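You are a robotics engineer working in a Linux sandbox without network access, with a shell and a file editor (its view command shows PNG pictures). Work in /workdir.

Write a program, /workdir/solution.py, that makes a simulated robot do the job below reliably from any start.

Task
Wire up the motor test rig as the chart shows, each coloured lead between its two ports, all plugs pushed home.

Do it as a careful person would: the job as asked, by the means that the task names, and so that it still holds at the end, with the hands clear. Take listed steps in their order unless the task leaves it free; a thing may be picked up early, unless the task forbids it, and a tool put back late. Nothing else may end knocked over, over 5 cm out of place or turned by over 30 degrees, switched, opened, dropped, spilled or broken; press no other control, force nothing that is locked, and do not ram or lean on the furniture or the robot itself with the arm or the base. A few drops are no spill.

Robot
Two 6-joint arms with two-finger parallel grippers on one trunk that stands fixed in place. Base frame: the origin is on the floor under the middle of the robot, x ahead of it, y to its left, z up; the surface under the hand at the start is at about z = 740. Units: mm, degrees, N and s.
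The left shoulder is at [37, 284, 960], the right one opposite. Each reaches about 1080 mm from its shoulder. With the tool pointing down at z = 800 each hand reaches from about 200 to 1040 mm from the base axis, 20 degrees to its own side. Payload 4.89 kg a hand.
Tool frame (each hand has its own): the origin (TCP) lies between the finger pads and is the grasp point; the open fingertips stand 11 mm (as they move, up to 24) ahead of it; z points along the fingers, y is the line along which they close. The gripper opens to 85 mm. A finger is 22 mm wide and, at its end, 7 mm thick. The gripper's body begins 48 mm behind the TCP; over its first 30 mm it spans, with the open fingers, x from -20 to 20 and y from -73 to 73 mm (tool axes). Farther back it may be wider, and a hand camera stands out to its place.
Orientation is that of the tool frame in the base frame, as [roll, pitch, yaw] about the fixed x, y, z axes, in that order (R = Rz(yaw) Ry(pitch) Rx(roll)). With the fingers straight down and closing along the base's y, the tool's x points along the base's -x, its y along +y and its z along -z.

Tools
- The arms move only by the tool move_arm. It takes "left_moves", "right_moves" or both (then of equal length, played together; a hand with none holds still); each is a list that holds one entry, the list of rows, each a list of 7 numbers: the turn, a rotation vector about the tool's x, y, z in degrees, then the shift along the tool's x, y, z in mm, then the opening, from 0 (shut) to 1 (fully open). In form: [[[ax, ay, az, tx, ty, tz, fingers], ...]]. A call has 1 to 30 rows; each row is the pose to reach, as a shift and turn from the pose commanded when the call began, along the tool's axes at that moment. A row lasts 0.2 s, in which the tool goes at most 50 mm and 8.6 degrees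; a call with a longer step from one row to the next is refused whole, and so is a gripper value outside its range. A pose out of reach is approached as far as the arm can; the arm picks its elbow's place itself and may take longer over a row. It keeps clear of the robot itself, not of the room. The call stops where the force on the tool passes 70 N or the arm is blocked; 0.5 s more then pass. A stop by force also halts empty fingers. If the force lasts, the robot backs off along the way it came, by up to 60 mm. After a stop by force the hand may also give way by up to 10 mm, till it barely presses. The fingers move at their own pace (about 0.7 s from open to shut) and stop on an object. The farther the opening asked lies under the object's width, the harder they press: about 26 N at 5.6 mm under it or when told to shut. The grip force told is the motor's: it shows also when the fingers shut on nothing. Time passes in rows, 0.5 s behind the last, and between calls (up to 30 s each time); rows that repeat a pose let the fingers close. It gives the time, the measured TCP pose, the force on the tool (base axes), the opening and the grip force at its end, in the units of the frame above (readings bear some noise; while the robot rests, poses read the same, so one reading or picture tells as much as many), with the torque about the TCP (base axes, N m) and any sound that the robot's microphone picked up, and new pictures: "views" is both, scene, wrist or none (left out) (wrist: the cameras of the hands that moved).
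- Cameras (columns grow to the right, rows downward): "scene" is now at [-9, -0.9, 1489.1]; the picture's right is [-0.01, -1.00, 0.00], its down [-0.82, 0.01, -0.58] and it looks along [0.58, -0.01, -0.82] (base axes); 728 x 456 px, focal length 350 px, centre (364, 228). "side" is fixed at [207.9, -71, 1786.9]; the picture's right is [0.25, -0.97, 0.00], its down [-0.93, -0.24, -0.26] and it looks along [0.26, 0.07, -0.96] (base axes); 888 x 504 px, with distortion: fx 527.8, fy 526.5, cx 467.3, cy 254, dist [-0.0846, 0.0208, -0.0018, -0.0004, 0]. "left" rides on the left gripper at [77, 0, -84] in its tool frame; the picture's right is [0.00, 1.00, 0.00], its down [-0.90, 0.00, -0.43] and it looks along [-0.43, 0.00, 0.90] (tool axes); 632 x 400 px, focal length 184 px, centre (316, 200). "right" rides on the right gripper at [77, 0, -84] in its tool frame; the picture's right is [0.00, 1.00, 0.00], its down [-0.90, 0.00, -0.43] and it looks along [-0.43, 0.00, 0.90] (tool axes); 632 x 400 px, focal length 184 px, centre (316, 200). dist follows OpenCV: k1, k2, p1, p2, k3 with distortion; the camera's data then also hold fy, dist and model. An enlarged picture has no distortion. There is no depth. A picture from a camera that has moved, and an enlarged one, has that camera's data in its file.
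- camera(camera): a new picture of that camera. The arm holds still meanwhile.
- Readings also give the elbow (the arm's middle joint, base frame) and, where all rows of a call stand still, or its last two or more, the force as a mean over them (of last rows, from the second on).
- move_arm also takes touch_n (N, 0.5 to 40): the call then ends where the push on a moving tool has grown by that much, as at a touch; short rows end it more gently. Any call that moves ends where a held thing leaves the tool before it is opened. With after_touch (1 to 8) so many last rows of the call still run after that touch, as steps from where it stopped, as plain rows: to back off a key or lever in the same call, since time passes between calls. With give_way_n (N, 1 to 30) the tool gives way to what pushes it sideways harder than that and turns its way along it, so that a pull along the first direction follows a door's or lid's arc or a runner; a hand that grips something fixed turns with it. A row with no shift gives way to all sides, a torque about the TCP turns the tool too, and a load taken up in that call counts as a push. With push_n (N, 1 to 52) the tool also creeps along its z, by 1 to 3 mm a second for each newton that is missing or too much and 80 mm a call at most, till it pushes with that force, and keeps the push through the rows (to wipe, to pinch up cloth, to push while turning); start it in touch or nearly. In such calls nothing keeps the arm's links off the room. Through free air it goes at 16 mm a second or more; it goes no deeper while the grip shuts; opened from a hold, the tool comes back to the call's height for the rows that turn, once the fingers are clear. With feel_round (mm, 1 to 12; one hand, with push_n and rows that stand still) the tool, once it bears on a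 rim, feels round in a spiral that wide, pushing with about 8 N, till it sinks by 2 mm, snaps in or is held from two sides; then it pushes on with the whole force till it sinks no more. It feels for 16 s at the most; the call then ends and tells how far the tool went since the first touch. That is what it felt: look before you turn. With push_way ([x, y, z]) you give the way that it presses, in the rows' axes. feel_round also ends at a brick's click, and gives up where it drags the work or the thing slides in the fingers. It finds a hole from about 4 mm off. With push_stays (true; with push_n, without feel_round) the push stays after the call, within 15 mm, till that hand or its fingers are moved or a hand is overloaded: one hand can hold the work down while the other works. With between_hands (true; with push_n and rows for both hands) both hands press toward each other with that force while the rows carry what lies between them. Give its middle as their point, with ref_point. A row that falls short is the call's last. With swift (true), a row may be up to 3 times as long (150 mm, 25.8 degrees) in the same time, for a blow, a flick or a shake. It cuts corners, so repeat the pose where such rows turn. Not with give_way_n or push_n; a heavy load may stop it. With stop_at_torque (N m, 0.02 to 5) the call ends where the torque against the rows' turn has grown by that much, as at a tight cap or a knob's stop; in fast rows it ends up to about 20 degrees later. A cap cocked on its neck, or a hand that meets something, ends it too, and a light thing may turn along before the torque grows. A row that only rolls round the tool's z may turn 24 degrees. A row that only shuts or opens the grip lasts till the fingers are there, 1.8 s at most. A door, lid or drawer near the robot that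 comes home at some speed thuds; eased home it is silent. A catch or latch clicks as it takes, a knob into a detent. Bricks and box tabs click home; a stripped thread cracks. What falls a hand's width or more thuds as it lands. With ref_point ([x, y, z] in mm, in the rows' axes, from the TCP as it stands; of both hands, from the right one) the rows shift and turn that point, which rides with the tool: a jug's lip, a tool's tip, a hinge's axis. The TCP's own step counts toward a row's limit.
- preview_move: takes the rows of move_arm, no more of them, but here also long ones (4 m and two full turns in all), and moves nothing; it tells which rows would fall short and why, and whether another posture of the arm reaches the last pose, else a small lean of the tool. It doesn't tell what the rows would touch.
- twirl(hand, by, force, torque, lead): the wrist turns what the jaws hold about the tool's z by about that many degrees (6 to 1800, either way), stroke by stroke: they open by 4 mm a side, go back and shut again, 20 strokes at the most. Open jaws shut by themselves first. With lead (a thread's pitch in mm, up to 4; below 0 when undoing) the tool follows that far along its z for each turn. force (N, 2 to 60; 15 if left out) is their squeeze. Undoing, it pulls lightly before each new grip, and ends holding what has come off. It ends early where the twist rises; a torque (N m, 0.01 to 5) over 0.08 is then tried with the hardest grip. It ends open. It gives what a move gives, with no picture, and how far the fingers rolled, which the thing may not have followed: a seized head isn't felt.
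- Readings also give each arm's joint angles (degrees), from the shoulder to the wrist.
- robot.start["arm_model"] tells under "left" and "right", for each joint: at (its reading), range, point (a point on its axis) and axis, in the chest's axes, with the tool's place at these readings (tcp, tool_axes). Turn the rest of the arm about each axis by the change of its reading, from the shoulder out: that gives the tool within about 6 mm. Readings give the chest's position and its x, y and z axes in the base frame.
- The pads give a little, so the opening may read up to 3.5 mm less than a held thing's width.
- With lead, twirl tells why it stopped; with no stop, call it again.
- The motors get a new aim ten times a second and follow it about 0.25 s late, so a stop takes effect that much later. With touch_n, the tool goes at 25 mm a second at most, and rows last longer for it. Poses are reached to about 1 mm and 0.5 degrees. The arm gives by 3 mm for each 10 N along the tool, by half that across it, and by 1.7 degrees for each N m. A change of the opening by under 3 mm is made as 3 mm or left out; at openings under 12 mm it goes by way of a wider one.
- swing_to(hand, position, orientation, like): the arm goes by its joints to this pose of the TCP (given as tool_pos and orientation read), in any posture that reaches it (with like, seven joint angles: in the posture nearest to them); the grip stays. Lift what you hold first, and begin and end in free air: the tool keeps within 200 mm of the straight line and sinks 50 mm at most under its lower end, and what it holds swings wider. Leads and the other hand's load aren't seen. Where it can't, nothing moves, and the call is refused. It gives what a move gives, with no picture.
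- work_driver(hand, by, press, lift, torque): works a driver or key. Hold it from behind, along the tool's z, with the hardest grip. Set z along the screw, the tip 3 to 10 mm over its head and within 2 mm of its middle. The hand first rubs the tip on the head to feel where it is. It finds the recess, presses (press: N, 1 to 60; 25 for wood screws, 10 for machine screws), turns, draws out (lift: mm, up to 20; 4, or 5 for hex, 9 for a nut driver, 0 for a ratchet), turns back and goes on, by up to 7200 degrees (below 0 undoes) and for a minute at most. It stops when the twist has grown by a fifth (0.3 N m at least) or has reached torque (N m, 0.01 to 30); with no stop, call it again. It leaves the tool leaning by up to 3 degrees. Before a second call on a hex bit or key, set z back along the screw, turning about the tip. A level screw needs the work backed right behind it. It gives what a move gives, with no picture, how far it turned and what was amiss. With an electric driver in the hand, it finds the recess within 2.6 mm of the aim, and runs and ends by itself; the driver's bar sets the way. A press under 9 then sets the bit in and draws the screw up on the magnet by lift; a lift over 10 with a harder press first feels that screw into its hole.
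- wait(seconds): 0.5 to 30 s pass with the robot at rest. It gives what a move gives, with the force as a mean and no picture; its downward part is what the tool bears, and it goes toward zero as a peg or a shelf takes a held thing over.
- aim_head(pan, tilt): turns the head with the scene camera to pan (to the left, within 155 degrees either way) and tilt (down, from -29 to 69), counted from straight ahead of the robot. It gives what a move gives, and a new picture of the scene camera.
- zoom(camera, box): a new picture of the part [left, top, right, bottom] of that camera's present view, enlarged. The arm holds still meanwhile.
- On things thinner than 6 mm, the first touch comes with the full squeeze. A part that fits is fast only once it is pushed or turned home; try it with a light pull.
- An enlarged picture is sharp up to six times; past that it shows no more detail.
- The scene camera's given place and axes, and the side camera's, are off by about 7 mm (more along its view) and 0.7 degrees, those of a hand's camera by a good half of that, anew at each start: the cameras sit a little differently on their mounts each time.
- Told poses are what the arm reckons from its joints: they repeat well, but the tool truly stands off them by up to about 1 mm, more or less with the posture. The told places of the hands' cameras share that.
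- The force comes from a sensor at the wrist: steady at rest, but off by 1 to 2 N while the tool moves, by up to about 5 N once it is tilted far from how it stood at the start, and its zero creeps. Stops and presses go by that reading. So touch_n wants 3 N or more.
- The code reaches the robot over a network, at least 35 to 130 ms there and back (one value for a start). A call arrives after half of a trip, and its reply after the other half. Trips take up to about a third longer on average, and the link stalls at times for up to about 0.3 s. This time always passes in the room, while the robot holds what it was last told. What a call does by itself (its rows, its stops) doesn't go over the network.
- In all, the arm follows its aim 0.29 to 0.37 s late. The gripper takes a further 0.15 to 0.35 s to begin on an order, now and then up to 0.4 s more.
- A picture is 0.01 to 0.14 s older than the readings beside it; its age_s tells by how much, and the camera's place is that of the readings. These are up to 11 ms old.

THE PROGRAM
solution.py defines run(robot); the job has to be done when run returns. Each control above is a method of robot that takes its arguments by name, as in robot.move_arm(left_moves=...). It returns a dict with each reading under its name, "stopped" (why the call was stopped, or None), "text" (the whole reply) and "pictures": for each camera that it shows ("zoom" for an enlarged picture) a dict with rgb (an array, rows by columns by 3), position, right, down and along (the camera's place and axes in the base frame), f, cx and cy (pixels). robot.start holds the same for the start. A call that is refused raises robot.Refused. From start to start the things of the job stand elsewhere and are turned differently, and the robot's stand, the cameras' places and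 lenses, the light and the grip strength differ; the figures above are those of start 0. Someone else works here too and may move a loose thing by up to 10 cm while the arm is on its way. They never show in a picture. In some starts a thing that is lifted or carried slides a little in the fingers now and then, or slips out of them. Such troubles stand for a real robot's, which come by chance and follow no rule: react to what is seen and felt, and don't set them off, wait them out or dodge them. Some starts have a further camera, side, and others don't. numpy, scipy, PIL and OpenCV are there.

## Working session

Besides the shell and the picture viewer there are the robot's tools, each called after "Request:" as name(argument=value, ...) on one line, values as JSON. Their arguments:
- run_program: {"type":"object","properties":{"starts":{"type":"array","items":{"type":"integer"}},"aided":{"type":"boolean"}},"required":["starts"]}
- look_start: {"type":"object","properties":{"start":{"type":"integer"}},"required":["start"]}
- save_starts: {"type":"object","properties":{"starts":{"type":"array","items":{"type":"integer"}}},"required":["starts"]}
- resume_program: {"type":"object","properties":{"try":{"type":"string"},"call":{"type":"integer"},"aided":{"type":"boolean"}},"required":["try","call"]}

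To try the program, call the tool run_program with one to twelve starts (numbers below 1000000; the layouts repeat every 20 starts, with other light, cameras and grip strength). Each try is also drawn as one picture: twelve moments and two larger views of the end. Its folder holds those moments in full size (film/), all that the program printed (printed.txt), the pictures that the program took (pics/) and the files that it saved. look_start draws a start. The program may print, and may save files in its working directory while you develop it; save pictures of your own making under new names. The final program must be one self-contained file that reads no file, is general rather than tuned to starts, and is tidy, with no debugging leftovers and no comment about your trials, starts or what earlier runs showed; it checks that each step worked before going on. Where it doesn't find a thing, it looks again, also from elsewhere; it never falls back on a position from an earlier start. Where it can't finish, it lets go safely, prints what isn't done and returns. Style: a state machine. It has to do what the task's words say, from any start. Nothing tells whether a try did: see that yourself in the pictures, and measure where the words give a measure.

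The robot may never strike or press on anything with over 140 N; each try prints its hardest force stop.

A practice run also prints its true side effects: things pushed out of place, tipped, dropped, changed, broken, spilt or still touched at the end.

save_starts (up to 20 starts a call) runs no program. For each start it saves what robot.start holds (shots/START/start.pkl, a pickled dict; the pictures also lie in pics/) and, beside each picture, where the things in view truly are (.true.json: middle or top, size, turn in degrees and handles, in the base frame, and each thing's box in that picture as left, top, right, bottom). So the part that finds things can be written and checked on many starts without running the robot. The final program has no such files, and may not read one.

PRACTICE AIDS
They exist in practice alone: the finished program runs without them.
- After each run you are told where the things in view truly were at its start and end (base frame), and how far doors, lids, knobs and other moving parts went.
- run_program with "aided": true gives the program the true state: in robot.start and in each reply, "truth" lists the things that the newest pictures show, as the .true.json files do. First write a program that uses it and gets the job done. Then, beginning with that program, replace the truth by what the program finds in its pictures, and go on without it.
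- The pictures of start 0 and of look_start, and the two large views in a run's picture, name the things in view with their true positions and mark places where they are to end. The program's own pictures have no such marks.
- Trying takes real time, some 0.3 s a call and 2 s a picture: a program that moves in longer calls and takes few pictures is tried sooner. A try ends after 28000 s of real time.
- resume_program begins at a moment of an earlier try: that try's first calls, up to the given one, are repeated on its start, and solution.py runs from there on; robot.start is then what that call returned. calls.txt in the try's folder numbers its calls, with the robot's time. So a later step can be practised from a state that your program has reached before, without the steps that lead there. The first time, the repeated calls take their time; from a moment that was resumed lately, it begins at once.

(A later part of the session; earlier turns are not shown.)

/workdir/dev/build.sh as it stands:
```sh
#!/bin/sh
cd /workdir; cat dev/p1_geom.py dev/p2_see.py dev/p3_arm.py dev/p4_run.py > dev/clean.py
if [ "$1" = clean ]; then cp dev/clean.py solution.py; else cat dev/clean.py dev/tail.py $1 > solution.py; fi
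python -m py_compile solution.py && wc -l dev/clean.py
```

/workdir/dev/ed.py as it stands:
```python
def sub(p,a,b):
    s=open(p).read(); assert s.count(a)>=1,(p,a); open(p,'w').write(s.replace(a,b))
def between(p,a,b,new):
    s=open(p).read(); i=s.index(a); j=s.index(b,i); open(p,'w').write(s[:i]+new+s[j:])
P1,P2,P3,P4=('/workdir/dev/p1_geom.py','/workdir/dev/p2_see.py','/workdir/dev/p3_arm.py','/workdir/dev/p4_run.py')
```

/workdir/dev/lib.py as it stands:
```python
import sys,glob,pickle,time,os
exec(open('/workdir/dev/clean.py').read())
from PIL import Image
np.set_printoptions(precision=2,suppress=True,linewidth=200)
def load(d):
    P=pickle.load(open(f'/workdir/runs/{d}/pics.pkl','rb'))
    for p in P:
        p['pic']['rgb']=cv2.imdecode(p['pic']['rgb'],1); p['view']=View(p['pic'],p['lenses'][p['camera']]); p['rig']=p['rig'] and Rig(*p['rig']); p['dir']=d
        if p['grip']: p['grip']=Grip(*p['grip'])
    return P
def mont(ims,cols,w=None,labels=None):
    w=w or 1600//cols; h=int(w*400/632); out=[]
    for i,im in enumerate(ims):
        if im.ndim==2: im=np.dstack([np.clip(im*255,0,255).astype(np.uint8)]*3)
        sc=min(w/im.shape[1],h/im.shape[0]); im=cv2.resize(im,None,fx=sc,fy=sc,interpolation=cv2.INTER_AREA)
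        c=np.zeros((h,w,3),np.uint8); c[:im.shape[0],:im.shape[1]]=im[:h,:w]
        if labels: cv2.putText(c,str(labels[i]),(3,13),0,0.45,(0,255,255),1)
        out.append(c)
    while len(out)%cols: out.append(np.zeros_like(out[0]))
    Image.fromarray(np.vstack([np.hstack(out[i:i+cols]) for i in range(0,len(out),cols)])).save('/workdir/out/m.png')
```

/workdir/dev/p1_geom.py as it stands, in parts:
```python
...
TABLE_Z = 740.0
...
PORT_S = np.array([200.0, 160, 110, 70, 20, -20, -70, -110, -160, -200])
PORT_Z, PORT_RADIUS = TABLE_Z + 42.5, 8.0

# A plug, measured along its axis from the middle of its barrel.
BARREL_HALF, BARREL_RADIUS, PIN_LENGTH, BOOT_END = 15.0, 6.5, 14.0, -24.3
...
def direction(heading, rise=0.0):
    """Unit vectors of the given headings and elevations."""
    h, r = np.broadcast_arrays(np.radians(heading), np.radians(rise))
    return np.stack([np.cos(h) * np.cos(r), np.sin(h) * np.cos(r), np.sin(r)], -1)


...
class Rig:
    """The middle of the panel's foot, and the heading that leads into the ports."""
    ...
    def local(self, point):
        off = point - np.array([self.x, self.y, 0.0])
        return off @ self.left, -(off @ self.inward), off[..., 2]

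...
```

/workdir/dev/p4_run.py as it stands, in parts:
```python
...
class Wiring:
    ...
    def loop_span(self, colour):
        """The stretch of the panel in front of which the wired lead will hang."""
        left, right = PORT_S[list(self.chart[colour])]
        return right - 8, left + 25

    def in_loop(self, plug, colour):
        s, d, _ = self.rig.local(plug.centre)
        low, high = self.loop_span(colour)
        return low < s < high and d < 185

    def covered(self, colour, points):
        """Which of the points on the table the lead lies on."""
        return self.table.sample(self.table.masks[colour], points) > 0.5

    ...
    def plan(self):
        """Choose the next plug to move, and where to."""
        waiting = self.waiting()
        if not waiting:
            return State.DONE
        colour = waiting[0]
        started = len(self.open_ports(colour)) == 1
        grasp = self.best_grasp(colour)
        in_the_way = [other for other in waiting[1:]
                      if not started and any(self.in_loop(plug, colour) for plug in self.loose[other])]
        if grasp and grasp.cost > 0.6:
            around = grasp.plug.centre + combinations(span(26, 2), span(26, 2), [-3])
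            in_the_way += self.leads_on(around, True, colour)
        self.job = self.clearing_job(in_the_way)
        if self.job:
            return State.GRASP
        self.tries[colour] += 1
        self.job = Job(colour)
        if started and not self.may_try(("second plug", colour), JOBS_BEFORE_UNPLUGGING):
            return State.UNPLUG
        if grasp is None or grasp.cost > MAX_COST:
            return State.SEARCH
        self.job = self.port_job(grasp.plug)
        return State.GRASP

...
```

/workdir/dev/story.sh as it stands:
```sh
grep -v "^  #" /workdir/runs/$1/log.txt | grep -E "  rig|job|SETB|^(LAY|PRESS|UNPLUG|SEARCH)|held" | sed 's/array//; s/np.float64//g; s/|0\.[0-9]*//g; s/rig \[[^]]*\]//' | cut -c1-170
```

Request:
run_program(starts=[55,57,58,59,60,62,66,69,72,86], aided=true)

```text
start 55: the program ran to its end; ended at 700 s after 461 calls; force stops 0; side effects: tr yellow lead a on the floor; tr yellow lead b on the floor; picture: runs/027_start55/film.png
truly, at the start (base frame, mm): yellow test lead middle [402.0, -84.0, 746.0]; yellow plug middle [490.0, -48.0, 748.0], turned 119.0 degrees; yellow plug middle [500.0, -97.0, 747.0], turned 78.0 degrees; red test lead middle [381.0, 279.0, 743.0]; red plug middle [483.0, 289.0, 747.0], turned -98.0 degrees; red plug middle [476.0, 240.0, 747.0], turned -98.0 degrees; green test lead middle [443.0, -184.0, 743.0]; green plug middle [544.0, -194.0, 747.0], turned -108.0 degrees; green plug middle [527.0, -240.0, 747.0], turned -111.0 degrees; blue test lead middle [412.0, 118.0, 744.0]; blue plug middle [512.0, 169.0, 747.0], turned -72.0 degrees; blue plug middle [504.0, 108.0, 747.0], turned -74.0 degrees; white test lead middle [445.0, 55.0, 744.0]; white plug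 middle [541.0, 39.0, 747.0], turned -116.0 degrees; white plug middle [533.0, 1.0, 747.0], turned -110.0 degrees; motor test rig middle [681.0, 44.0, 830.0], turned -81.0 degrees
truly, at the end (base frame, mm): yellow test lead middle [424.0, -310.0, 3.0]; yellow plug middle [340.0, -254.0, 7.0], turned 30.0 degrees; yellow plug middle [397.0, -202.0, 7.0], turned 34.0 degrees; red test lead middle [511.0, 106.0, 762.0]; red plug middle [590.0, 192.0, 782.0], turned -81.0 degrees; red plug middle [612.0, 53.0, 782.0], turned -81.0 degrees; green test lead middle [526.0, 16.0, 760.0]; green plug middle [604.0, 103.0, 782.0], turned -81.0 degrees; green plug middle [626.0, -36.0, 782.0], turned -81.0 degrees; blue test lead middle [541.0, -74.0, 760.0]; blue plug middle [618.0, 14.0, 782.0], turned -81.0 degrees; blue plug middle [640.0, -124.0, 782.0], turned -81.0 degrees; white test lead middle [548.0, -140.0, 760.0]; white plug middle [632.0, -75.0, 782.0], turned -81.0 degrees; white plug middle [646.0, -164.0, 782.0], turned -81.0 degrees
CARRY: forced drop yellow at [-110.  130. 1069.]
CARRY: forced drop yellow at [ -75.  112. 1136.]
CARRY: forced drop white at [-15. 106. 772.]
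INSPECT: forced drop blue at [-111.  121.  850.]
SEARCH: no yellow plug can be taken
SEARCH: no yellow plug can be taken
SEARCH: no yellow plug can be taken
SEARCH: no yellow plug can be taken
SEARCH: no yellow plug can be taken
SEARCH: no yellow plug can be taken
SEARCH: no yellow plug can be taken
SEARCH: no yellow plug can be taken
Leads not wired: yellow.

start 57: the program ran to its end; ended at 706 s after 427 calls; force stops 0; side effects: none; picture: runs/027_start57/film.png
truly, at the start (base frame, mm): yellow test lead middle [452.0, -140.0, 743.0]; yellow plug middle [524.0, -67.0, 747.0], turned -58.0 degrees; yellow plug middle [550.0, -109.0, 747.0], turned -58.0 degrees; red test lead middle [426.0, 252.0, 743.0]; red plug middle [516.0, 301.0, 747.0], turned -75.0 degrees; red plug middle [529.0, 253.0, 747.0], turned -75.0 degrees; green test lead middle [505.0, -218.0, 743.0]; green plug middle [607.0, -220.0, 747.0], turned -105.0 degrees; green plug middle [594.0, -268.0, 747.0], turned -105.0 degrees; blue test lead middle [434.0, 125.0, 743.0]; blue plug middle [522.0, 177.0, 747.0], turned -74.0 degrees; blue plug middle [536.0, 128.0, 747.0], turned -74.0 degrees; white test lead middle [420.0, -1.0, 743.0]; white plug middle [510.0, 49.0, 747.0], turned -75.0 degrees; white plug middle [523.0, 0.0, 747.0], turned -75.0 degrees; motor test rig middle [670.0, 67.0, 830.0], turned -85.0 degrees
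truly, at the end (base frame, mm): yellow test lead middle [496.0, 202.0, 761.0]; yellow plug middle [586.0, 260.0, 782.0], turned -85.0 degrees; yellow plug middle [594.0, 171.0, 782.0], turned -85.0 degrees; red test lead middle [505.0, 141.0, 762.0]; red plug middle [590.0, 221.0, 782.0], turned -85.0 degrees; red plug middle [602.0, 81.0, 782.0], turned -85.0 degrees; green test lead middle [514.0, 49.0, 761.0]; green plug middle [598.0, 131.0, 782.0], turned -85.0 degrees; green plug middle [610.0, -8.0, 782.0], turned -85.0 degrees; blue test lead middle [521.0, -39.0, 761.0]; blue plug middle [605.0, 41.0, 782.0], turned -85.0 degrees; blue plug middle [618.0, -98.0, 782.0], turned -85.0 degrees; white test lead middle [525.0, -107.0, 759.0]; white plug middle [613.0, -48.0, 782.0], turned -85.0 degrees; white plug middle [621.0, -138.0, 782.0], turned -85.0 degrees
CARRY: forced drop yellow at [-170.   97.  850.]
CARRY: forced drop yellow at [ 358.  127. 1133.]
CARRY: forced drop white at [ -53.  112. 1137.]
CARRY: forced drop green at [-323.   61.  777.]
GRASP: the fingers came down on something
GRASP: the fingers came down on something
All five leads are wired and pushed home.

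start 58: the program ran to its end; ended at 567 s after 360 calls; force stops 0; side effects: none; picture: runs/027_start58/film.png
truly, at the start (base frame, mm): yellow test lead middle [453.0, -132.0, 743.0]; yellow plug middle [546.0, -90.0, 747.0], turned -80.0 degrees; yellow plug middle [555.0, -139.0, 747.0], turned -80.0 degrees; red test lead middle [352.0, 117.0, 743.0]; red plug middle [429.0, 185.0, 747.0], turned -62.0 degrees; red plug middle [452.0, 141.0, 747.0], turned -62.0 degrees; green test lead middle [530.0, -282.0, 743.0]; green plug middle [632.0, -275.0, 747.0], turned -100.0 degrees; green plug middle [623.0, -324.0, 747.0], turned -100.0 degrees; blue test lead middle [444.0, 64.0, 743.0]; blue plug middle [536.0, 107.0, 747.0], turned -78.0 degrees; blue plug middle [548.0, 59.0, 747.0], turned -79.0 degrees; white test lead middle [410.0, -6.0, 743.0]; white plug middle [512.0, 9.0, 747.0], turned -94.0 degrees; white plug middle [505.0, -40.0, 747.0], turned -98.0 degrees; motor test rig middle [681.0, -6.0, 830.0], turned -81.0 degrees
truly, at the end (base frame, mm): yellow test lead middle [498.0, 116.0, 761.0]; yellow plug middle [584.0, 181.0, 782.0], turned -81.0 degrees; yellow plug middle [598.0, 92.0, 782.0], turned -81.0 degrees; red test lead middle [511.0, 55.0, 762.0]; red plug middle [590.0, 141.0, 782.0], turned -81.0 degrees; red plug middle [612.0, 3.0, 782.0], turned -81.0 degrees; green test lead middle [528.0, -37.0, 769.0]; green plug middle [604.0, 53.0, 782.0], turned -92.0 degrees; green plug middle [626.0, -86.0, 782.0], turned 99.0 degrees; blue test lead middle [539.0, -123.0, 763.0]; blue plug middle [618.0, -36.0, 782.0], turned -81.0 degrees; blue plug middle [640.0, -174.0, 782.0], turned -81.0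 degrees; white test lead middle [548.0, -192.0, 761.0]; white plug middle [632.0, -125.0, 782.0], turned -81.0 degrees; white plug middle [646.0, -214.0, 782.0], turned -81.0 degrees
CARRY: forced drop white at [-33. 198. 780.]
CARRY: forced drop white at [-36. 176. 768.]
CARRY: forced drop green at [  33.  118. 1019.]
CARRY: forced drop green at [ 19. 159. 984.]
All five leads are wired and pushed home.

start 59: the program ran to its end; ended at 633 s after 374 calls; force stops 0; side effects: none; picture: runs/027_start59/film.png
truly, at the start (base frame, mm): yellow test lead middle [447.0, -76.0, 743.0]; yellow plug middle [547.0, -53.0, 747.0], turned -91.0 degrees; yellow plug middle [546.0, -103.0, 747.0], turned -91.0 degrees; red test lead middle [440.0, 239.0, 744.0]; red plug middle [512.0, 313.0, 747.0], turned -58.0 degrees; red plug middle [539.0, 268.0, 747.0], turned -58.0 degrees; green test lead middle [543.0, -217.0, 743.0]; green plug middle [645.0, -226.0, 747.0], turned -110.0 degrees; green plug middle [628.0, -273.0, 747.0], turned -110.0 degrees; blue test lead middle [446.0, 195.0, 744.0]; blue plug middle [546.0, 178.0, 747.0], turned -111.0 degrees; blue plug middle [534.0, 149.0, 747.0], turned -105.0 degrees; white test lead middle [419.0, 15.0, 743.0]; white plug middle [519.0, 38.0, 747.0], turned -91.0 degrees; white plug middle [518.0, -12.0, 747.0], turned -91.0 degrees; motor test rig middle [685.0, 65.0, 830.0], turned -86.0 degrees
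truly, at the end (base frame, mm): yellow test lead middle [511.0, 205.0, 769.0]; yellow plug middle [604.0, 259.0, 782.0], turned -86.0 degrees; yellow plug middle [611.0, 170.0, 782.0], turned -86.0 degrees; red test lead middle [531.0, 143.0, 771.0]; red plug middle [607.0, 219.0, 782.0], turned 95.0 degrees; red plug middle [618.0, 80.0, 782.0], turned 94.0 degrees; green test lead middle [528.0, 48.0, 764.0]; green plug middle [614.0, 130.0, 782.0], turned -85.0 degrees; green plug middle [624.0, -10.0, 782.0], turned -86.0 degrees; blue test lead middle [536.0, -40.0, 765.0]; blue plug middle [631.0, -100.0, 782.0], turned 94.0 degrees; blue plug middle [621.0, 40.0, 782.0], turned 94.0 degrees; white test lead middle [536.0, -105.0, 762.0]; white plug middle [627.0, -50.0, 782.0], turned -86.0 degrees; white plug middle [634.0, -140.0, 782.0], turned -86.0 degrees
CARRY: forced drop white at [-40. 114. 780.]
INSPECT: forced drop blue at [-110.  124.  837.]
CARRY: forced drop blue at [-87. 118. 927.]
CARRY: forced drop blue at [-89. 154. 939.]
GRASP: the fingers came down on something
All five leads are wired and pushed home.

start 60: the program ran to its end; ended at 615 s after 356 calls; force stops 0; side effects: none; picture: runs/027_start60/film.png
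truly, at the start (base frame, mm): yellow test lead middle [358.0, -163.0, 743.0]; yellow plug middle [447.0, -111.0, 747.0], turned -74.0 degrees; yellow plug middle [461.0, -159.0, 747.0], turned -74.0 degrees; red test lead middle [338.0, 154.0, 743.0]; red plug middle [425.0, 207.0, 747.0], turned -73.0 degrees; red plug middle [440.0, 160.0, 747.0], turned -73.0 degrees; green test lead middle [504.0, -318.0, 743.0]; green plug middle [593.0, -267.0, 747.0], turned -74.0 degrees; green plug middle [606.0, -315.0, 747.0], turned -74.0 degrees; blue test lead middle [409.0, 90.0, 743.0]; blue plug middle [507.0, 119.0, 747.0], turned -88.0 degrees; blue plug middle [509.0, 69.0, 747.0], turned -88.0 degrees; white test lead middle [378.0, -66.0, 743.0]; white plug middle [468.0, -19.0, 747.0], turned -77.0 degrees; white plug middle [480.0, -67.0, 747.0], turned -77.0 degrees; motor test rig middle [619.0, 2.0, 830.0], turned -92.0 degrees
truly, at the end (base frame, mm): yellow test lead middle [463.0, 156.0, 761.0]; yellow plug middle [559.0, 204.0, 782.0], turned -92.0 degrees; yellow plug middle [556.0, 114.0, 782.0], turned -92.0 degrees; red test lead middle [464.0, 95.0, 762.0]; red plug middle [558.0, 164.0, 782.0], turned -92.0 degrees; red plug middle [553.0, 24.0, 782.0], turned -92.0 degrees; green test lead middle [467.0, 11.0, 769.0]; green plug middle [550.0, -66.0, 782.0], turned -92.0 degrees; green plug middle [555.0, 74.0, 782.0], turned 38.0 degrees; blue test lead middle [458.0, -85.0, 764.0]; blue plug middle [552.0, -16.0, 782.0], turned -92.0 degrees; blue plug middle [547.0, -156.0, 782.0], turned -92.0 degrees; white test lead middle [452.0, -150.0, 762.0]; white plug middle [549.0, -106.0, 782.0], turned -92.0 degrees; white plug middle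 [546.0, -196.0, 782.0], turned -92.0 degrees
CARRY: forced drop green at [  29.  117. 1136.]
CARRY: forced drop green at [ -9. 119. 894.]
CARRY: forced drop green at [-11. 137. 994.]
CARRY: forced drop green at [  16.  115. 1138.]
All five leads are wired and pushed home.

start 62: the program ran to its end; ended at 649 s after 407 calls; force stops 0; side effects: none; picture: runs/027_start62/film.png
truly, at the start (base frame, mm): yellow test lead middle [405.0, -89.0, 743.0]; yellow plug middle [503.0, -59.0, 747.0], turned -87.0 degrees; yellow plug middle [506.0, -109.0, 747.0], turned -87.0 degrees; red test lead middle [443.0, 267.0, 743.0]; red plug middle [546.0, 270.0, 747.0], turned -103.0 degrees; red plug middle [535.0, 221.0, 747.0], turned -103.0 degrees; green test lead middle [460.0, -188.0, 743.0]; green plug middle [552.0, -144.0, 747.0], turned -79.0 degrees; green plug middle [562.0, -193.0, 747.0], turned -79.0 degrees; blue test lead middle [391.0, 164.0, 743.0]; blue plug middle [493.0, 168.0, 747.0], turned -102.0 degrees; blue plug middle [483.0, 119.0, 747.0], turned -102.0 degrees; white test lead middle [429.0, -15.0, 743.0]; white plug middle [520.0, 33.0, 747.0], turned -77.0 degrees; white plug middle [531.0, -16.0, 747.0], turned -77.0 degrees; motor test rig middle [681.0, 44.0, 830.0], turned -81.0 degrees
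truly, at the end (base frame, mm): yellow test lead middle [498.0, 166.0, 761.0]; yellow plug middle [584.0, 231.0, 782.0], turned -81.0 degrees; yellow plug middle [598.0, 142.0, 782.0], turned -81.0 degrees; red test lead middle [511.0, 106.0, 762.0]; red plug middle [590.0, 191.0, 782.0], turned -81.0 degrees; red plug middle [612.0, 53.0, 782.0], turned -81.0 degrees; green test lead middle [539.0, 11.0, 770.0]; green plug middle [626.0, -36.0, 782.0], turned 108.0 degrees; green plug middle [604.0, 103.0, 782.0], turned -81.0 degrees; blue test lead middle [540.0, -73.0, 761.0]; blue plug middle [618.0, 14.0, 782.0], turned -81.0 degrees; blue plug middle [640.0, -124.0, 782.0], turned -81.0 degrees; white test lead middle [552.0, -130.0, 763.0]; white plug middle [646.0, -164.0, 782.0], turned -81.0 degrees; white plug middle [632.0, -75.0, 782.0], turned -81.0 degrees
CARRY: forced drop green at [-216.  110.  776.]
CARRY: forced drop green at [-317.  108. 1054.]
INSPECT: forced drop white at [-151.  126.  834.]
CARRY: forced drop white at [-143.  112. 1138.]
INSPECT: the white plug sits askew in the fingers
INSPECT: the green plug sits askew in the fingers
All five leads are wired and pushed home.

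start 66: the program ran to its end; ended at 644 s after 377 calls; force stops 0; side effects: none; picture: runs/027_start66/film.png
truly, at the start (base frame, mm): yellow test lead middle [385.0, -169.0, 743.0]; yellow plug middle [483.0, -138.0, 747.0], turned -86.0 degrees; yellow plug middle [486.0, -188.0, 747.0], turned -86.0 degrees; red test lead middle [382.0, 52.0, 745.0]; red plug middle [444.0, 133.0, 747.0], turned -50.0 degrees; red plug middle [472.0, 100.0, 747.0], turned -49.0 degrees; green test lead middle [417.0, -357.0, 743.0]; green plug middle [483.0, -279.0, 747.0], turned -54.0 degrees; green plug middle [512.0, -320.0, 747.0], turned -54.0 degrees; blue test lead middle [344.0, 27.0, 744.0]; blue plug middle [444.0, 52.0, 747.0], turned -88.0 degrees; blue plug middle [441.0, -13.0, 747.0], turned -101.0 degrees; white test lead middle [394.0, -60.0, 743.0]; white plug middle [494.0, -38.0, 747.0], turned -92.0 degrees; white plug middle [492.0, -88.0, 747.0], turned -92.0 degrees; motor test rig middle [634.0, -40.0, 830.0], turned -84.0 degrees
truly, at the end (base frame, mm): yellow test lead middle [457.0, 90.0, 761.0]; yellow plug middle [546.0, 151.0, 782.0], turned -84.0 degrees; yellow plug middle [556.0, 62.0, 782.0], turned -84.0 degrees; red test lead middle [467.0, 30.0, 761.0]; red plug middle [550.0, 112.0, 782.0], turned -84.0 degrees; red plug middle [565.0, -27.0, 782.0], turned -84.0 degrees; green test lead middle [479.0, -61.0, 760.0]; green plug middle [560.0, 22.0, 782.0], turned -84.0 degrees; green plug middle [575.0, -117.0, 782.0], turned -84.0 degrees; blue test lead middle [488.0, -150.0, 760.0]; blue plug middle [570.0, -67.0, 782.0], turned -84.0 degrees; blue plug middle [585.0, -206.0, 782.0], turned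 -84.0 degrees; white test lead middle [492.0, -217.0, 760.0]; white plug middle [580.0, -157.0, 782.0], turned -84.0 degrees; white plug middle [589.0, -246.0, 782.0], turned -84.0 degrees
CARRY: forced drop white at [ -56.  117. 1137.]
GRASP: the fingers shut to 0.0 mm, not on the plug
INSPECT: forced drop white at [-150.  122.  850.]
INSPECT: forced drop white at [-60. 120. 851.]
INSPECT: forced drop yellow at [250. 132. 816.]
All five leads are wired and pushed home.

start 69: the program ran to its end; ended at 595 s after 358 calls; force stops 0; side effects: none; picture: runs/027_start69/film.png
truly, at the start (base frame, mm): yellow test lead middle [437.0, -68.0, 743.0]; yellow plug middle [534.0, -37.0, 747.0], turned -86.0 degrees; yellow plug middle [538.0, -87.0, 747.0], turned -86.0 degrees; red test lead middle [396.0, 227.0, 743.0]; red plug middle [496.0, 251.0, 747.0], turned -90.0 degrees; red plug middle [495.0, 201.0, 747.0], turned -90.0 degrees; green test lead middle [573.0, -198.0, 743.0]; green plug middle [675.0, -211.0, 747.0], turned -112.0 degrees; green plug middle [656.0, -257.0, 747.0], turned -112.0 degrees; blue test lead middle [453.0, 144.0, 743.0]; blue plug middle [555.0, 148.0, 747.0], turned -102.0 degrees; blue plug middle [545.0, 99.0, 747.0], turned -102.0 degrees; white test lead middle [434.0, 31.0, 743.0]; white plug middle [535.0, 46.0, 747.0], turned -96.0 degrees; white plug middle [529.0, -4.0, 747.0], turned -96.0 degrees; motor test rig middle [688.0, 57.0, 830.0], turned -84.0 degrees
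truly, at the end (base frame, mm): yellow test lead middle [512.0, 186.0, 761.0]; yellow plug middle [600.0, 249.0, 782.0], turned -83.0 degrees; yellow plug middle [610.0, 159.0, 782.0], turned -84.0 degrees; red test lead middle [521.0, 127.0, 762.0]; red plug middle [604.0, 209.0, 782.0], turned -84.0 degrees; red plug middle [620.0, 70.0, 782.0], turned -84.0 degrees; green test lead middle [533.0, 35.0, 761.0]; green plug middle [614.0, 120.0, 782.0], turned -83.0 degrees; green plug middle [630.0, -19.0, 782.0], turned -84.0 degrees; blue test lead middle [543.0, -55.0, 761.0]; blue plug middle [624.0, 30.0, 782.0], turned -84.0 degrees; blue plug middle [640.0, -109.0, 782.0], turned -84.0 degrees; white test lead middle [546.0, -120.0, 760.0]; white plug middle [634.0, -59.0, 782.0], turned -84.0 degrees; white plug middle [644.0, -149.0, 782.0], turned -84.0 degrees
CARRY: forced drop white at [ -74.  119. 1091.]
CARRY: forced drop blue at [ 41.  95. 857.]
CARRY: forced drop blue at [-78. 111. 857.]
CARRY: forced drop blue at [ -40.  118. 1077.]
All five leads are wired and pushed home.

start 72: the program ran to its end; ended at 699 s after 397 calls; force stops 0; side effects: none; picture: runs/027_start72/film.png
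truly, at the start (base frame, mm): yellow test lead middle [546.0, -110.0, 743.0]; yellow plug middle [643.0, -70.0, 747.0], turned -77.0 degrees; yellow plug middle [645.0, -116.0, 747.0], turned -79.0 degrees; red test lead middle [548.0, 243.0, 743.0]; red plug middle [618.0, 318.0, 747.0], turned -57.0 degrees; red plug middle [645.0, 276.0, 747.0], turned -57.0 degrees; green test lead middle [526.0, -203.0, 743.0]; green plug middle [620.0, -175.0, 747.0], turned -87.0 degrees; green plug middle [629.0, -217.0, 747.0], turned -86.0 degrees; blue test lead middle [526.0, 152.0, 743.0]; blue plug middle [626.0, 136.0, 747.0], turned -113.0 degrees; blue plug middle [607.0, 90.0, 747.0], turned -113.0 degrees; white test lead middle [539.0, 18.0, 743.0]; white plug middle [638.0, 41.0, 747.0], turned -91.0 degrees; white plug middle [637.0, -9.0, 747.0], turned -91.0 degrees
truly, at the end (base frame, mm): yellow test lead middle [642.0, 194.0, 761.0]; yellow plug middle [740.0, 240.0, 782.0], turned -93.0 degrees; yellow plug middle [735.0, 150.0, 782.0], turned -94.0 degrees; red test lead middle [642.0, 133.0, 761.0]; red plug middle [737.0, 200.0, 782.0], turned -93.0 degrees; red plug middle [729.0, 60.0, 782.0], turned -94.0 degrees; green test lead middle [638.0, 40.0, 760.0]; green plug middle [732.0, 110.0, 782.0], turned -93.0 degrees; green plug middle [724.0, -29.0, 782.0], turned -94.0 degrees; blue test lead middle [632.0, -47.0, 761.0]; blue plug middle [727.0, 20.0, 782.0], turned -93.0 degrees; blue plug middle [719.0, -119.0, 782.0], turned -94.0 degrees; white test lead middle [625.0, -116.0, 760.0]; white plug middle [722.0, -69.0, 782.0], turned -93.0 degrees; white plug middle [716.0, -159.0, 782.0], turned -93.0 degrees
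CARRY: forced drop yellow at [ 387.  107. 1080.]
INSPECT: forced drop white at [-150.  121.  850.]
CARRY: forced drop white at [ -79.  118. 1077.]
INSERT: the white plug did not snap home
CARRY: forced drop white at [-169.  148.  878.]
INSPECT: the red plug sits askew in the fingers
All five leads are wired and pushed home.

start 86: the program ran to its end; ended at 593 s after 368 calls; force stops 0; side effects: none; picture: runs/027_start86/film.png
truly, at the start (base frame, mm): yellow test lead middle [385.0, -169.0, 743.0]; yellow plug middle [483.0, -138.0, 747.0], turned -86.0 degrees; yellow plug middle [486.0, -188.0, 747.0], turned -86.0 degrees; red test lead middle [382.0, 52.0, 745.0]; red plug middle [444.0, 133.0, 747.0], turned -50.0 degrees; red plug middle [472.0, 100.0, 747.0], turned -49.0 degrees; green test lead middle [417.0, -357.0, 743.0]; green plug middle [483.0, -279.0, 747.0], turned -54.0 degrees; green plug middle [512.0, -320.0, 747.0], turned -54.0 degrees; blue test lead middle [344.0, 27.0, 744.0]; blue plug middle [444.0, 52.0, 747.0], turned -88.0 degrees; blue plug middle [441.0, -13.0, 747.0], turned -101.0 degrees; white test lead middle [394.0, -60.0, 743.0]; white plug middle [494.0, -38.0, 747.0], turned -92.0 degrees; white plug middle [492.0, -88.0, 747.0], turned -92.0 degrees; motor test rig middle [634.0, -40.0, 830.0], turned -84.0 degrees
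truly, at the end (base frame, mm): yellow test lead middle [457.0, 91.0, 761.0]; yellow plug middle [546.0, 151.0, 782.0], turned -84.0 degrees; yellow plug middle [556.0, 62.0, 782.0], turned -84.0 degrees; red test lead middle [467.0, 30.0, 761.0]; red plug middle [550.0, 112.0, 782.0], turned -84.0 degrees; red plug middle [565.0, -27.0, 782.0], turned -84.0 degrees; green test lead middle [478.0, -61.0, 760.0]; green plug middle [560.0, 22.0, 782.0], turned -84.0 degrees; green plug middle [575.0, -117.0, 782.0], turned -84.0 degrees; blue test lead middle [488.0, -151.0, 761.0]; blue plug middle [570.0, -67.0, 782.0], turned -84.0 degrees; blue plug middle [585.0, -206.0, 782.0], turned -84.0 degrees; white test lead middle [491.0, -217.0, 761.0]; white plug middle [580.0, -157.0, 782.0], turned -84.0 degrees; white plug middle [589.0, -246.0, 782.0], turned -84.0 degrees
CARRY: forced drop white at [-34. 116. 854.]
GRASP: the white plug does not lie as it was seen
CARRY: forced drop white at [-68.  65. 770.]
CARRY: forced drop blue at [   5.  117. 1137.]
CARRY: forced drop green at [-269.  118.  887.]
All five leads are wired and pushed home.
```

```bash
cd /workdir; sh dev/story.sh 027_start55 | head -14; python - <<'E'
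exec(open('dev/lib.py').read())
P=[p for p in load('027_start55') if p['state']=='look'][:6]
mont([p['pic']['rgb'] for p in P],3,labels=[p['n'] for p in P])
E
```

```text
    r(227,119,-16) r(274,104,-17) g(-255,143,-30) g(-213,119,-27) b(90,113,7) b(150,95,10) y(-63,150,19) y(-110,148,-21) w(-18,99,-29) w(18,85,-35)
   job yellow None ((360.0), (100.0)) fly [-110.3  148.4  746.5]
SETBACK forced drop yellow at [-110.  130. 1069.]
    r(227,119,-16) r(275,105,-17) g(-213,119,-27) g(-255,143,-29) b(90,113,7) b(150,95,10) y(-105,178,-26) y(-136,214,-71) w(-18,99,-28) w(18,85,-35)
   job yellow None ((480.0), (100.0)) fly [-104.9  177.5  746.5]
SETBACK forced drop yellow at [ -75.  112. 1136.]
    r(227,119,-16) r(275,105,-17) g(-255,143,-30) g(-213,119,-26) b(90,113,7) b(150,95,10) y(-203,249,41) w(-18,99,-28) w(18,85,-35)
   job white 9 None fly [-18.3  98.7 746.5]
SETBACK forced drop white at [-15. 106. 772.]
LAY
    r(227,119,-16) r(275,105,-17) g(-255,143,-29) g(-213,119,-26) b(149,96,7) b(89,113,2) y(-203,249,39) y(-189,228,75) w(20,90,-29) w(4,121,-17)
   job white 9 None fly [  3.6 120.8 746.5]
   held [-3.6  0.7 22.6] 14.0 score 0.84
    r(227,119,-16) r(274,105,-17) g(-255,143,-29) g(-213,119,-26) b(9,168,78) b(-4,192,112) y(-203,252,42) y(-191,226,70) w(-50,192,82)
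```

View /workdir/out/m.png

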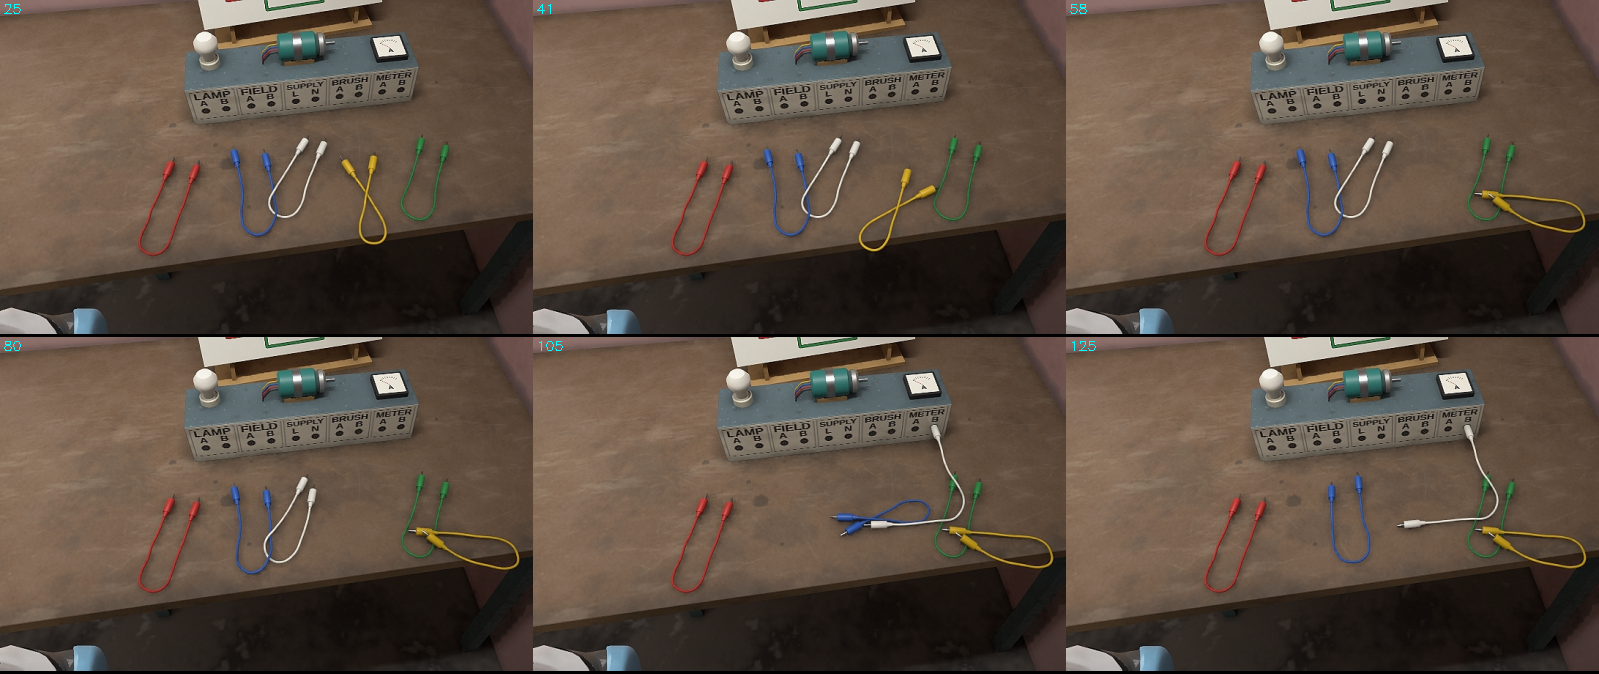

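```bash
cd /workdir && sh dev/story.sh 027_start55 | sed -n 15,40p | cut -c1-150; python - <<'E'
exec(open('dev/lib.py').read())
import json
for k in range(20):
    T={}
    for cam in ('scene','left','right','side'):
        for f in glob.glob(f'shots/{k}/pics/*{cam}*.true.json'):
            for t in json.load(open(f))['things']: T[(t['name'],tuple(t['centre']))]=t
    r=[t for t in T.values() if t['name']=='motor test rig']
    if not r: print(k,'no rig'); continue
    r=r[0]; h=r['yaw']+90; c=np.array(r['centre'])-55*direction(h); rig=Rig(c[0],c[1],h)
    print(k,sorted([(round(float(rig.local(np.array(t['centre']))[1])),t['name'][0]) for t in T.values() if t['name'].endswith('plug')])[-2:],end='; ')
E
```

```text
   job blue None ((40.0), (100.0)) fly [  8.9 167.8 746.5]
LAY
    r(227,119,-16) r(275,105,-17) g(-255,143,-29) g(-213,120,-26) b(38,86,-1) b(92,101,-4) y(-203,252,42) y(-191,227,75) w(-51,190,87)
   job white 7 None  [-50.6 190.3 746.5]
   held [-1.4  0.3 21.2] 14.5 score 0.75
    r(227,119,-16) r(275,104,-17) g(-255,143,-29) g(-213,119,-26) b(38,86,-1) b(92,100,-4) y(-203,252,42) y(-191,227,75)
   job blue 8 None fly [ 37.8  85.9 746.5]
SETBACK forced drop blue at [-111.  121.  850.]
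    r(227,119,-16) r(275,105,-17) g(-255,143,-29) g(-213,120,-26) b(-24,159,49) b(-98,95,30) y(-203,252,42) y(-192,226,70)
   job blue 8 None fly [-98.2  95.4 746.5]
   held [-3.7  0.5 21.7] 17.0 score 0.89
    r(227,119,-16) r(275,105,-17) g(-255,143,-29) g(-213,119,-26) b(-8,177,88) y(-203,252,42) y(-191,227,75)
   job blue 5 None  [ -8.2 177.2 746.5]
   held [-1.5  0.8 20.1] 18.0 score 0.86
    r(227,119,-16) r(275,105,-17) g(-255,143,-29) g(-213,119,-26) y(-203,252,42) y(-191,228,75) w(448,358,55)
   job green 6 None fly [-255.   143.2  746.5]
   held [-3.9  0.7 22.1] 14.5 score 0.86
    r(227,119,-16) r(275,105,-17) g(122,104,66)
   job green 3 None  [121.9 104.4 746.5]
   held [-0.6  1.  22.2] 15.0 score 0.83
    r(227,119,-16) r(275,105,-17)
   job red 4 None  [226.6 119.4 746.5]
   held [-2.5  1.3 22. ] 14.5 score 0.91
    r(203,126,71)
   job red 1 None  [202.9 125.9 746.5]
   held [-2.3  1.2 21.6] 14.5 score 0.88
0 [(129, 'r'), (146, 'r')]; 1 no rig
2 [(137, 'y'), (142, 'y')]; 3 [(175, 'r'), (195, 'r')]; 4 [(116, 'g'), (131, 'r')]; 5 no rig
6 [(124, 'b'), (134, 'b')]; 7 [(123, 'y'), (123, 'y')]; 8 [(133, 'r'), (136, 'b')]; 9 no rig
10 [(117, 'g'), (140, 'g')]; 11 [(168, 'r'), (174, 'r')]; 12 [(136, 'b'), (137, 'r')]; 13 [(119, 'y'), (134, 'y')]; 14 no rig
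15 [(146, 'y'), (148, 'y')]; 16 [(144, 'g'), (157, 'g')]; 17 [(102, 'y'), (106, 'w')]; 18 [(148, 'r'), (164, 'r')]; 19 [(112, 'w'), (117, 'w')]; 
```

```bash
cd /workdir && python - <<'E'
exec(open('dev/ed.py').read())
between(P4,"    def in_loop(self","    def covered(self",'''    def at_risk(self, plug, colour):
        """Whether wiring the lead would cover the plug, or might sweep it off the table."""
        s, d, _ = self.rig.local(plug.centre)
        low, high = self.loop_span(colour)
        return (low < s < high and d < LOOP_DEPTH) or d > NEAR_EDGE

''')
sub(P4,"self.in_loop(plug, colour)","self.at_risk(plug, colour)")
sub(P1,"PORT_Z, PORT_RADIUS = TABLE_Z + 42.5, 8.0\n","PORT_Z, PORT_RADIUS = TABLE_Z + 42.5, 8.0\nLOOP_DEPTH, NEAR_EDGE = 185.0, 220.0\n")
E
sh dev/build.sh; sed -n 55,60p runs/027_start55/calls.txt | cut -c1-80
```

```text
1259 dev/clean.py
55 95.6 s move_arm
56 96.5 s move_arm
57 99.7 s move_arm
58 99.8 s zoom
59 100.6 s zoom
60 101.0 s preview_move
```

Request:
resume_program(try="027_start55", call=57, aided=true)

```text
start 55: the program ran to its end; ended at 1121 s after 619 calls; force stops 0; side effects: none; picture: runs/028_start55/film.png
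truly, at the start (base frame, mm): yellow test lead middle [402.0, -84.0, 746.0]; yellow plug middle [490.0, -48.0, 748.0], turned 119.0 degrees; yellow plug middle [500.0, -97.0, 747.0], turned 78.0 degrees; red test lead middle [381.0, 279.0, 743.0]; red plug middle [483.0, 289.0, 747.0], turned -98.0 degrees; red plug middle [476.0, 240.0, 747.0], turned -98.0 degrees; green test lead middle [443.0, -184.0, 743.0]; green plug middle [544.0, -194.0, 747.0], turned -108.0 degrees; green plug middle [527.0, -240.0, 747.0], turned -111.0 degrees; blue test lead middle [412.0, 118.0, 744.0]; blue plug middle [512.0, 169.0, 747.0], turned -72.0 degrees; blue plug middle [504.0, 108.0, 747.0], turned -74.0 degrees; white test lead middle [445.0, 55.0, 744.0]; white plug middle [541.0, 39.0, 747.0], turned -116.0 degrees; white plug middle [533.0, 1.0, 747.0], turned -110.0 degrees; motor test rig middle [681.0, 44.0, 830.0], turned -81.0 degrees
truly, at the end (base frame, mm): yellow test lead middle [553.0, 203.0, 773.0]; yellow plug middle [598.0, 142.0, 782.0], turned -80.0 degrees; yellow plug middle [584.0, 231.0, 782.0], turned -40.0 degrees; red test lead middle [535.0, 157.0, 773.0]; red plug middle [589.0, 191.0, 781.0], turned -81.0 degrees; red plug middle [611.0, 54.0, 782.0], turned -83.0 degrees; green test lead middle [527.0, 14.0, 760.0]; green plug middle [604.0, 103.0, 782.0], turned -81.0 degrees; green plug middle [626.0, -36.0, 782.0], turned -81.0 degrees; blue test lead middle [549.0, -67.0, 762.0]; blue plug middle [640.0, -124.0, 782.0], turned -81.0 degrees; blue plug middle [618.0, 14.0, 782.0], turned -81.0 degrees; white test lead middle [548.0, -142.0, 760.0]; white plug middle [632.0, -75.0, 782.0], turned -81.0 degrees; white plug middle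 [646.0, -164.0, 782.0], turned -81.0 degrees
GRASP: the fingers came down on something
INSPECT: the yellow plug sits askew in the fingers
INSPECT: the yellow plug has shifted in the fingers
INSPECT: the yellow plug has shifted in the fingers
INSERT: the yellow plug did not snap home
GRASP: the yellow plug does not lie as it was seen
GRASP: the yellow plug does not lie as it was seen
All five leads are wired and pushed home.
```

```bash
cd /workdir && sh dev/story.sh 028_start55 | cut -c1-150 | head -70; grep seats runs/028_start55/log.txt | tail -4;  python - <<'E'
exec(open('dev/lib.py').read())
P=[p for p in load('028_start55') if p['state']=='look']
print(len(P)); P=P[:4]+P[-12:]
mont([p['pic']['rgb'][60:330,120:620] for p in P],4,labels=[p['n'] for p in P])
E
```

```text
    r(275,105,-16) r(227,119,-17) g(-213,119,-25) g(-255,143,-30) b(90,113,7) b(149,95,9) y(-204,250,40) y(-190,229,75) w(-18,98,-29) w(18,85,-35)
   job yellow None ((360.0), (100.0)) fly [-190.   228.6  746.5]
LAY
    r(275,105,-16) r(227,120,-17) g(-213,119,-25) g(-255,143,-30) b(91,113,7) b(150,95,9) y(370,123,-5) w(-18,99,-29) w(18,85,-35)
   job white 9 None fly [-18.3  98.9 746.5]
   held [-2.2  0.5 21.2] 14.5 score 0.83
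    r(275,105,-16) r(227,119,-17) g(-255,143,-30) g(-214,119,-24) b(-1,160,73) b(-12,183,105) y(370,122,-5) w(-17,205,102)
   job blue None ((40.0), (100.0)) fly [ -1.1 160.2 746.5]
SETBACK the fingers came down on something
    r(275,104,-16) r(227,119,-17) g(-255,143,-30) g(-214,119,-25) b(-1,162,69) b(-11,191,112) y(370,122,-5) w(-17,205,103)
   job blue None ((40.0), (100.0)) fly [ -1.4 161.5 746.5]
LAY
    r(275,105,-16) r(227,120,-17) g(-255,143,-30) g(-213,119,-24) b(81,110,40) b(19,102,-20) y(370,122,-5) w(-19,206,101)
   job white 7 None  [-19.2 205.6 746.5]
   held [-1.2  0.2 21.9] 14.0 score 0.77
    r(275,105,-16) r(227,119,-17) g(-255,143,-30) g(-214,119,-23) b(21,96,-16) b(69,110,45) y(370,122,-5)
   job blue 8 None fly [ 20.7  96.5 746.5]
   held [-3.6  0.3 21.2] 20.0 score 0.92
    r(227,120,-17) r(275,105,-16) g(-255,143,-29) g(-214,120,-24) b(-75,98,86) y(370,123,-5)
   job blue 5 None  [-75.4  98.2 746.5]
   held [-1.8  0.7 19.9] 23.0 score 0.82
    r(275,105,-16) r(227,120,-17) g(-255,143,-29) g(-214,119,-24) b(-84,128,-167) y(370,122,-5) y(362,97,7)
   job green 6 None fly [-255.1  143.2  746.5]
   held [-5.5  0.2 23. ] 15.0 score 0.87
    r(275,105,-16) r(227,119,-17) g(103,192,92) y(370,123,-5)
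   job green 3 None  [103.3 191.6 746.5]
   held [-1.6  1.  21.3] 14.0 score 0.84
    r(275,105,-16) r(227,119,-17) y(370,122,-5)
   job red 4 None  [226.6 119.4 746.5]
   held [-2.5  1.  22.5] 15.0 score 0.90
    r(203,126,72) y(370,122,-5)
   job red 1 None  [202.9 125.8 746.5]
   held [-1.6  0.5 21.9] 15.0 score 0.83
    y(370,122,-5)
   job yellow 2 None  [370.1 122.3 746.5]
   held [-4.6  1.7 16.5] -9.5 score 0.76
SETBACK the yellow plug sits askew in the fingers
LAY
   
   job yellow None None  None
SEARCH
   held [-2.3  2.2 23. ] 22.5 score 0.56
SETBACK the yellow plug has shifted in the fingers
LAY
    y(195,128,17)
   job yellow 2 None fly [194.7 128.1 746.5]
LAY
    y(205,101,15)
   job yellow 2 None fly [204.6 101.5 746.5]
LAY
    y(205,101,17)
   job yellow 2 None fly [205.2 100.6 746.5]
LAY
    y(330,120,-1)
   job yellow 2 None  [330.  120.2 746.5]
LAY
    y(265,99,17)
   job yellow 2 None  [265.5  98.7 746.5]
   held [ 2.1  1.  18.4] 17.0 score 0.47
SETBACK the yellow plug has shifted in the fingers
LAY
    y(195,131,15)
   job yellow 2 None fly [194.7 131.2 746.5]
   held [-3.4  1.  20.7] 10.5 score 0.83
SETBACK the yellow plug did not snap home
LAY
    y(154,152,45) y(116,146,0)
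   job yellow 2 None fly [153.6 152.2 746.5]
   held [ 0.2  0.8 24.6] 32.0 score 0.84
    y(138,153,142)
   seats -3.0|0.00 -1.2|1.00 -3.0|0.00 -1.5|0.99 -1.0|0.96 -1.2|1.00 -1.5|1.00 -0.2|0.91 -1.2|0.99 0.0|0.88
   seats -3.0|0.00 -1.0|1.00 -1.2|0.94 -1.5|0.99 -1.0|0.95 -1.2|1.00 -1.5|1.00 -0.2|0.91 -1.2|0.99 0.0|0.88
   seats -3.0|0.00 -1.2|1.00 -1.0|0.95 -1.5|0.99 -1.0|0.90 -1.2|1.00 -1.5|1.00 -0.2|0.90 -1.2|0.99 0.0|0.88
   seats -1.8|0.56 -1.2|0.76 -1.0|0.91 -1.5|0.99 -0.8|0.91 -1.5|1.00 -1.5|1.00 -0.2|0.89 -1.5|1.00 0.0|0.88
27
```

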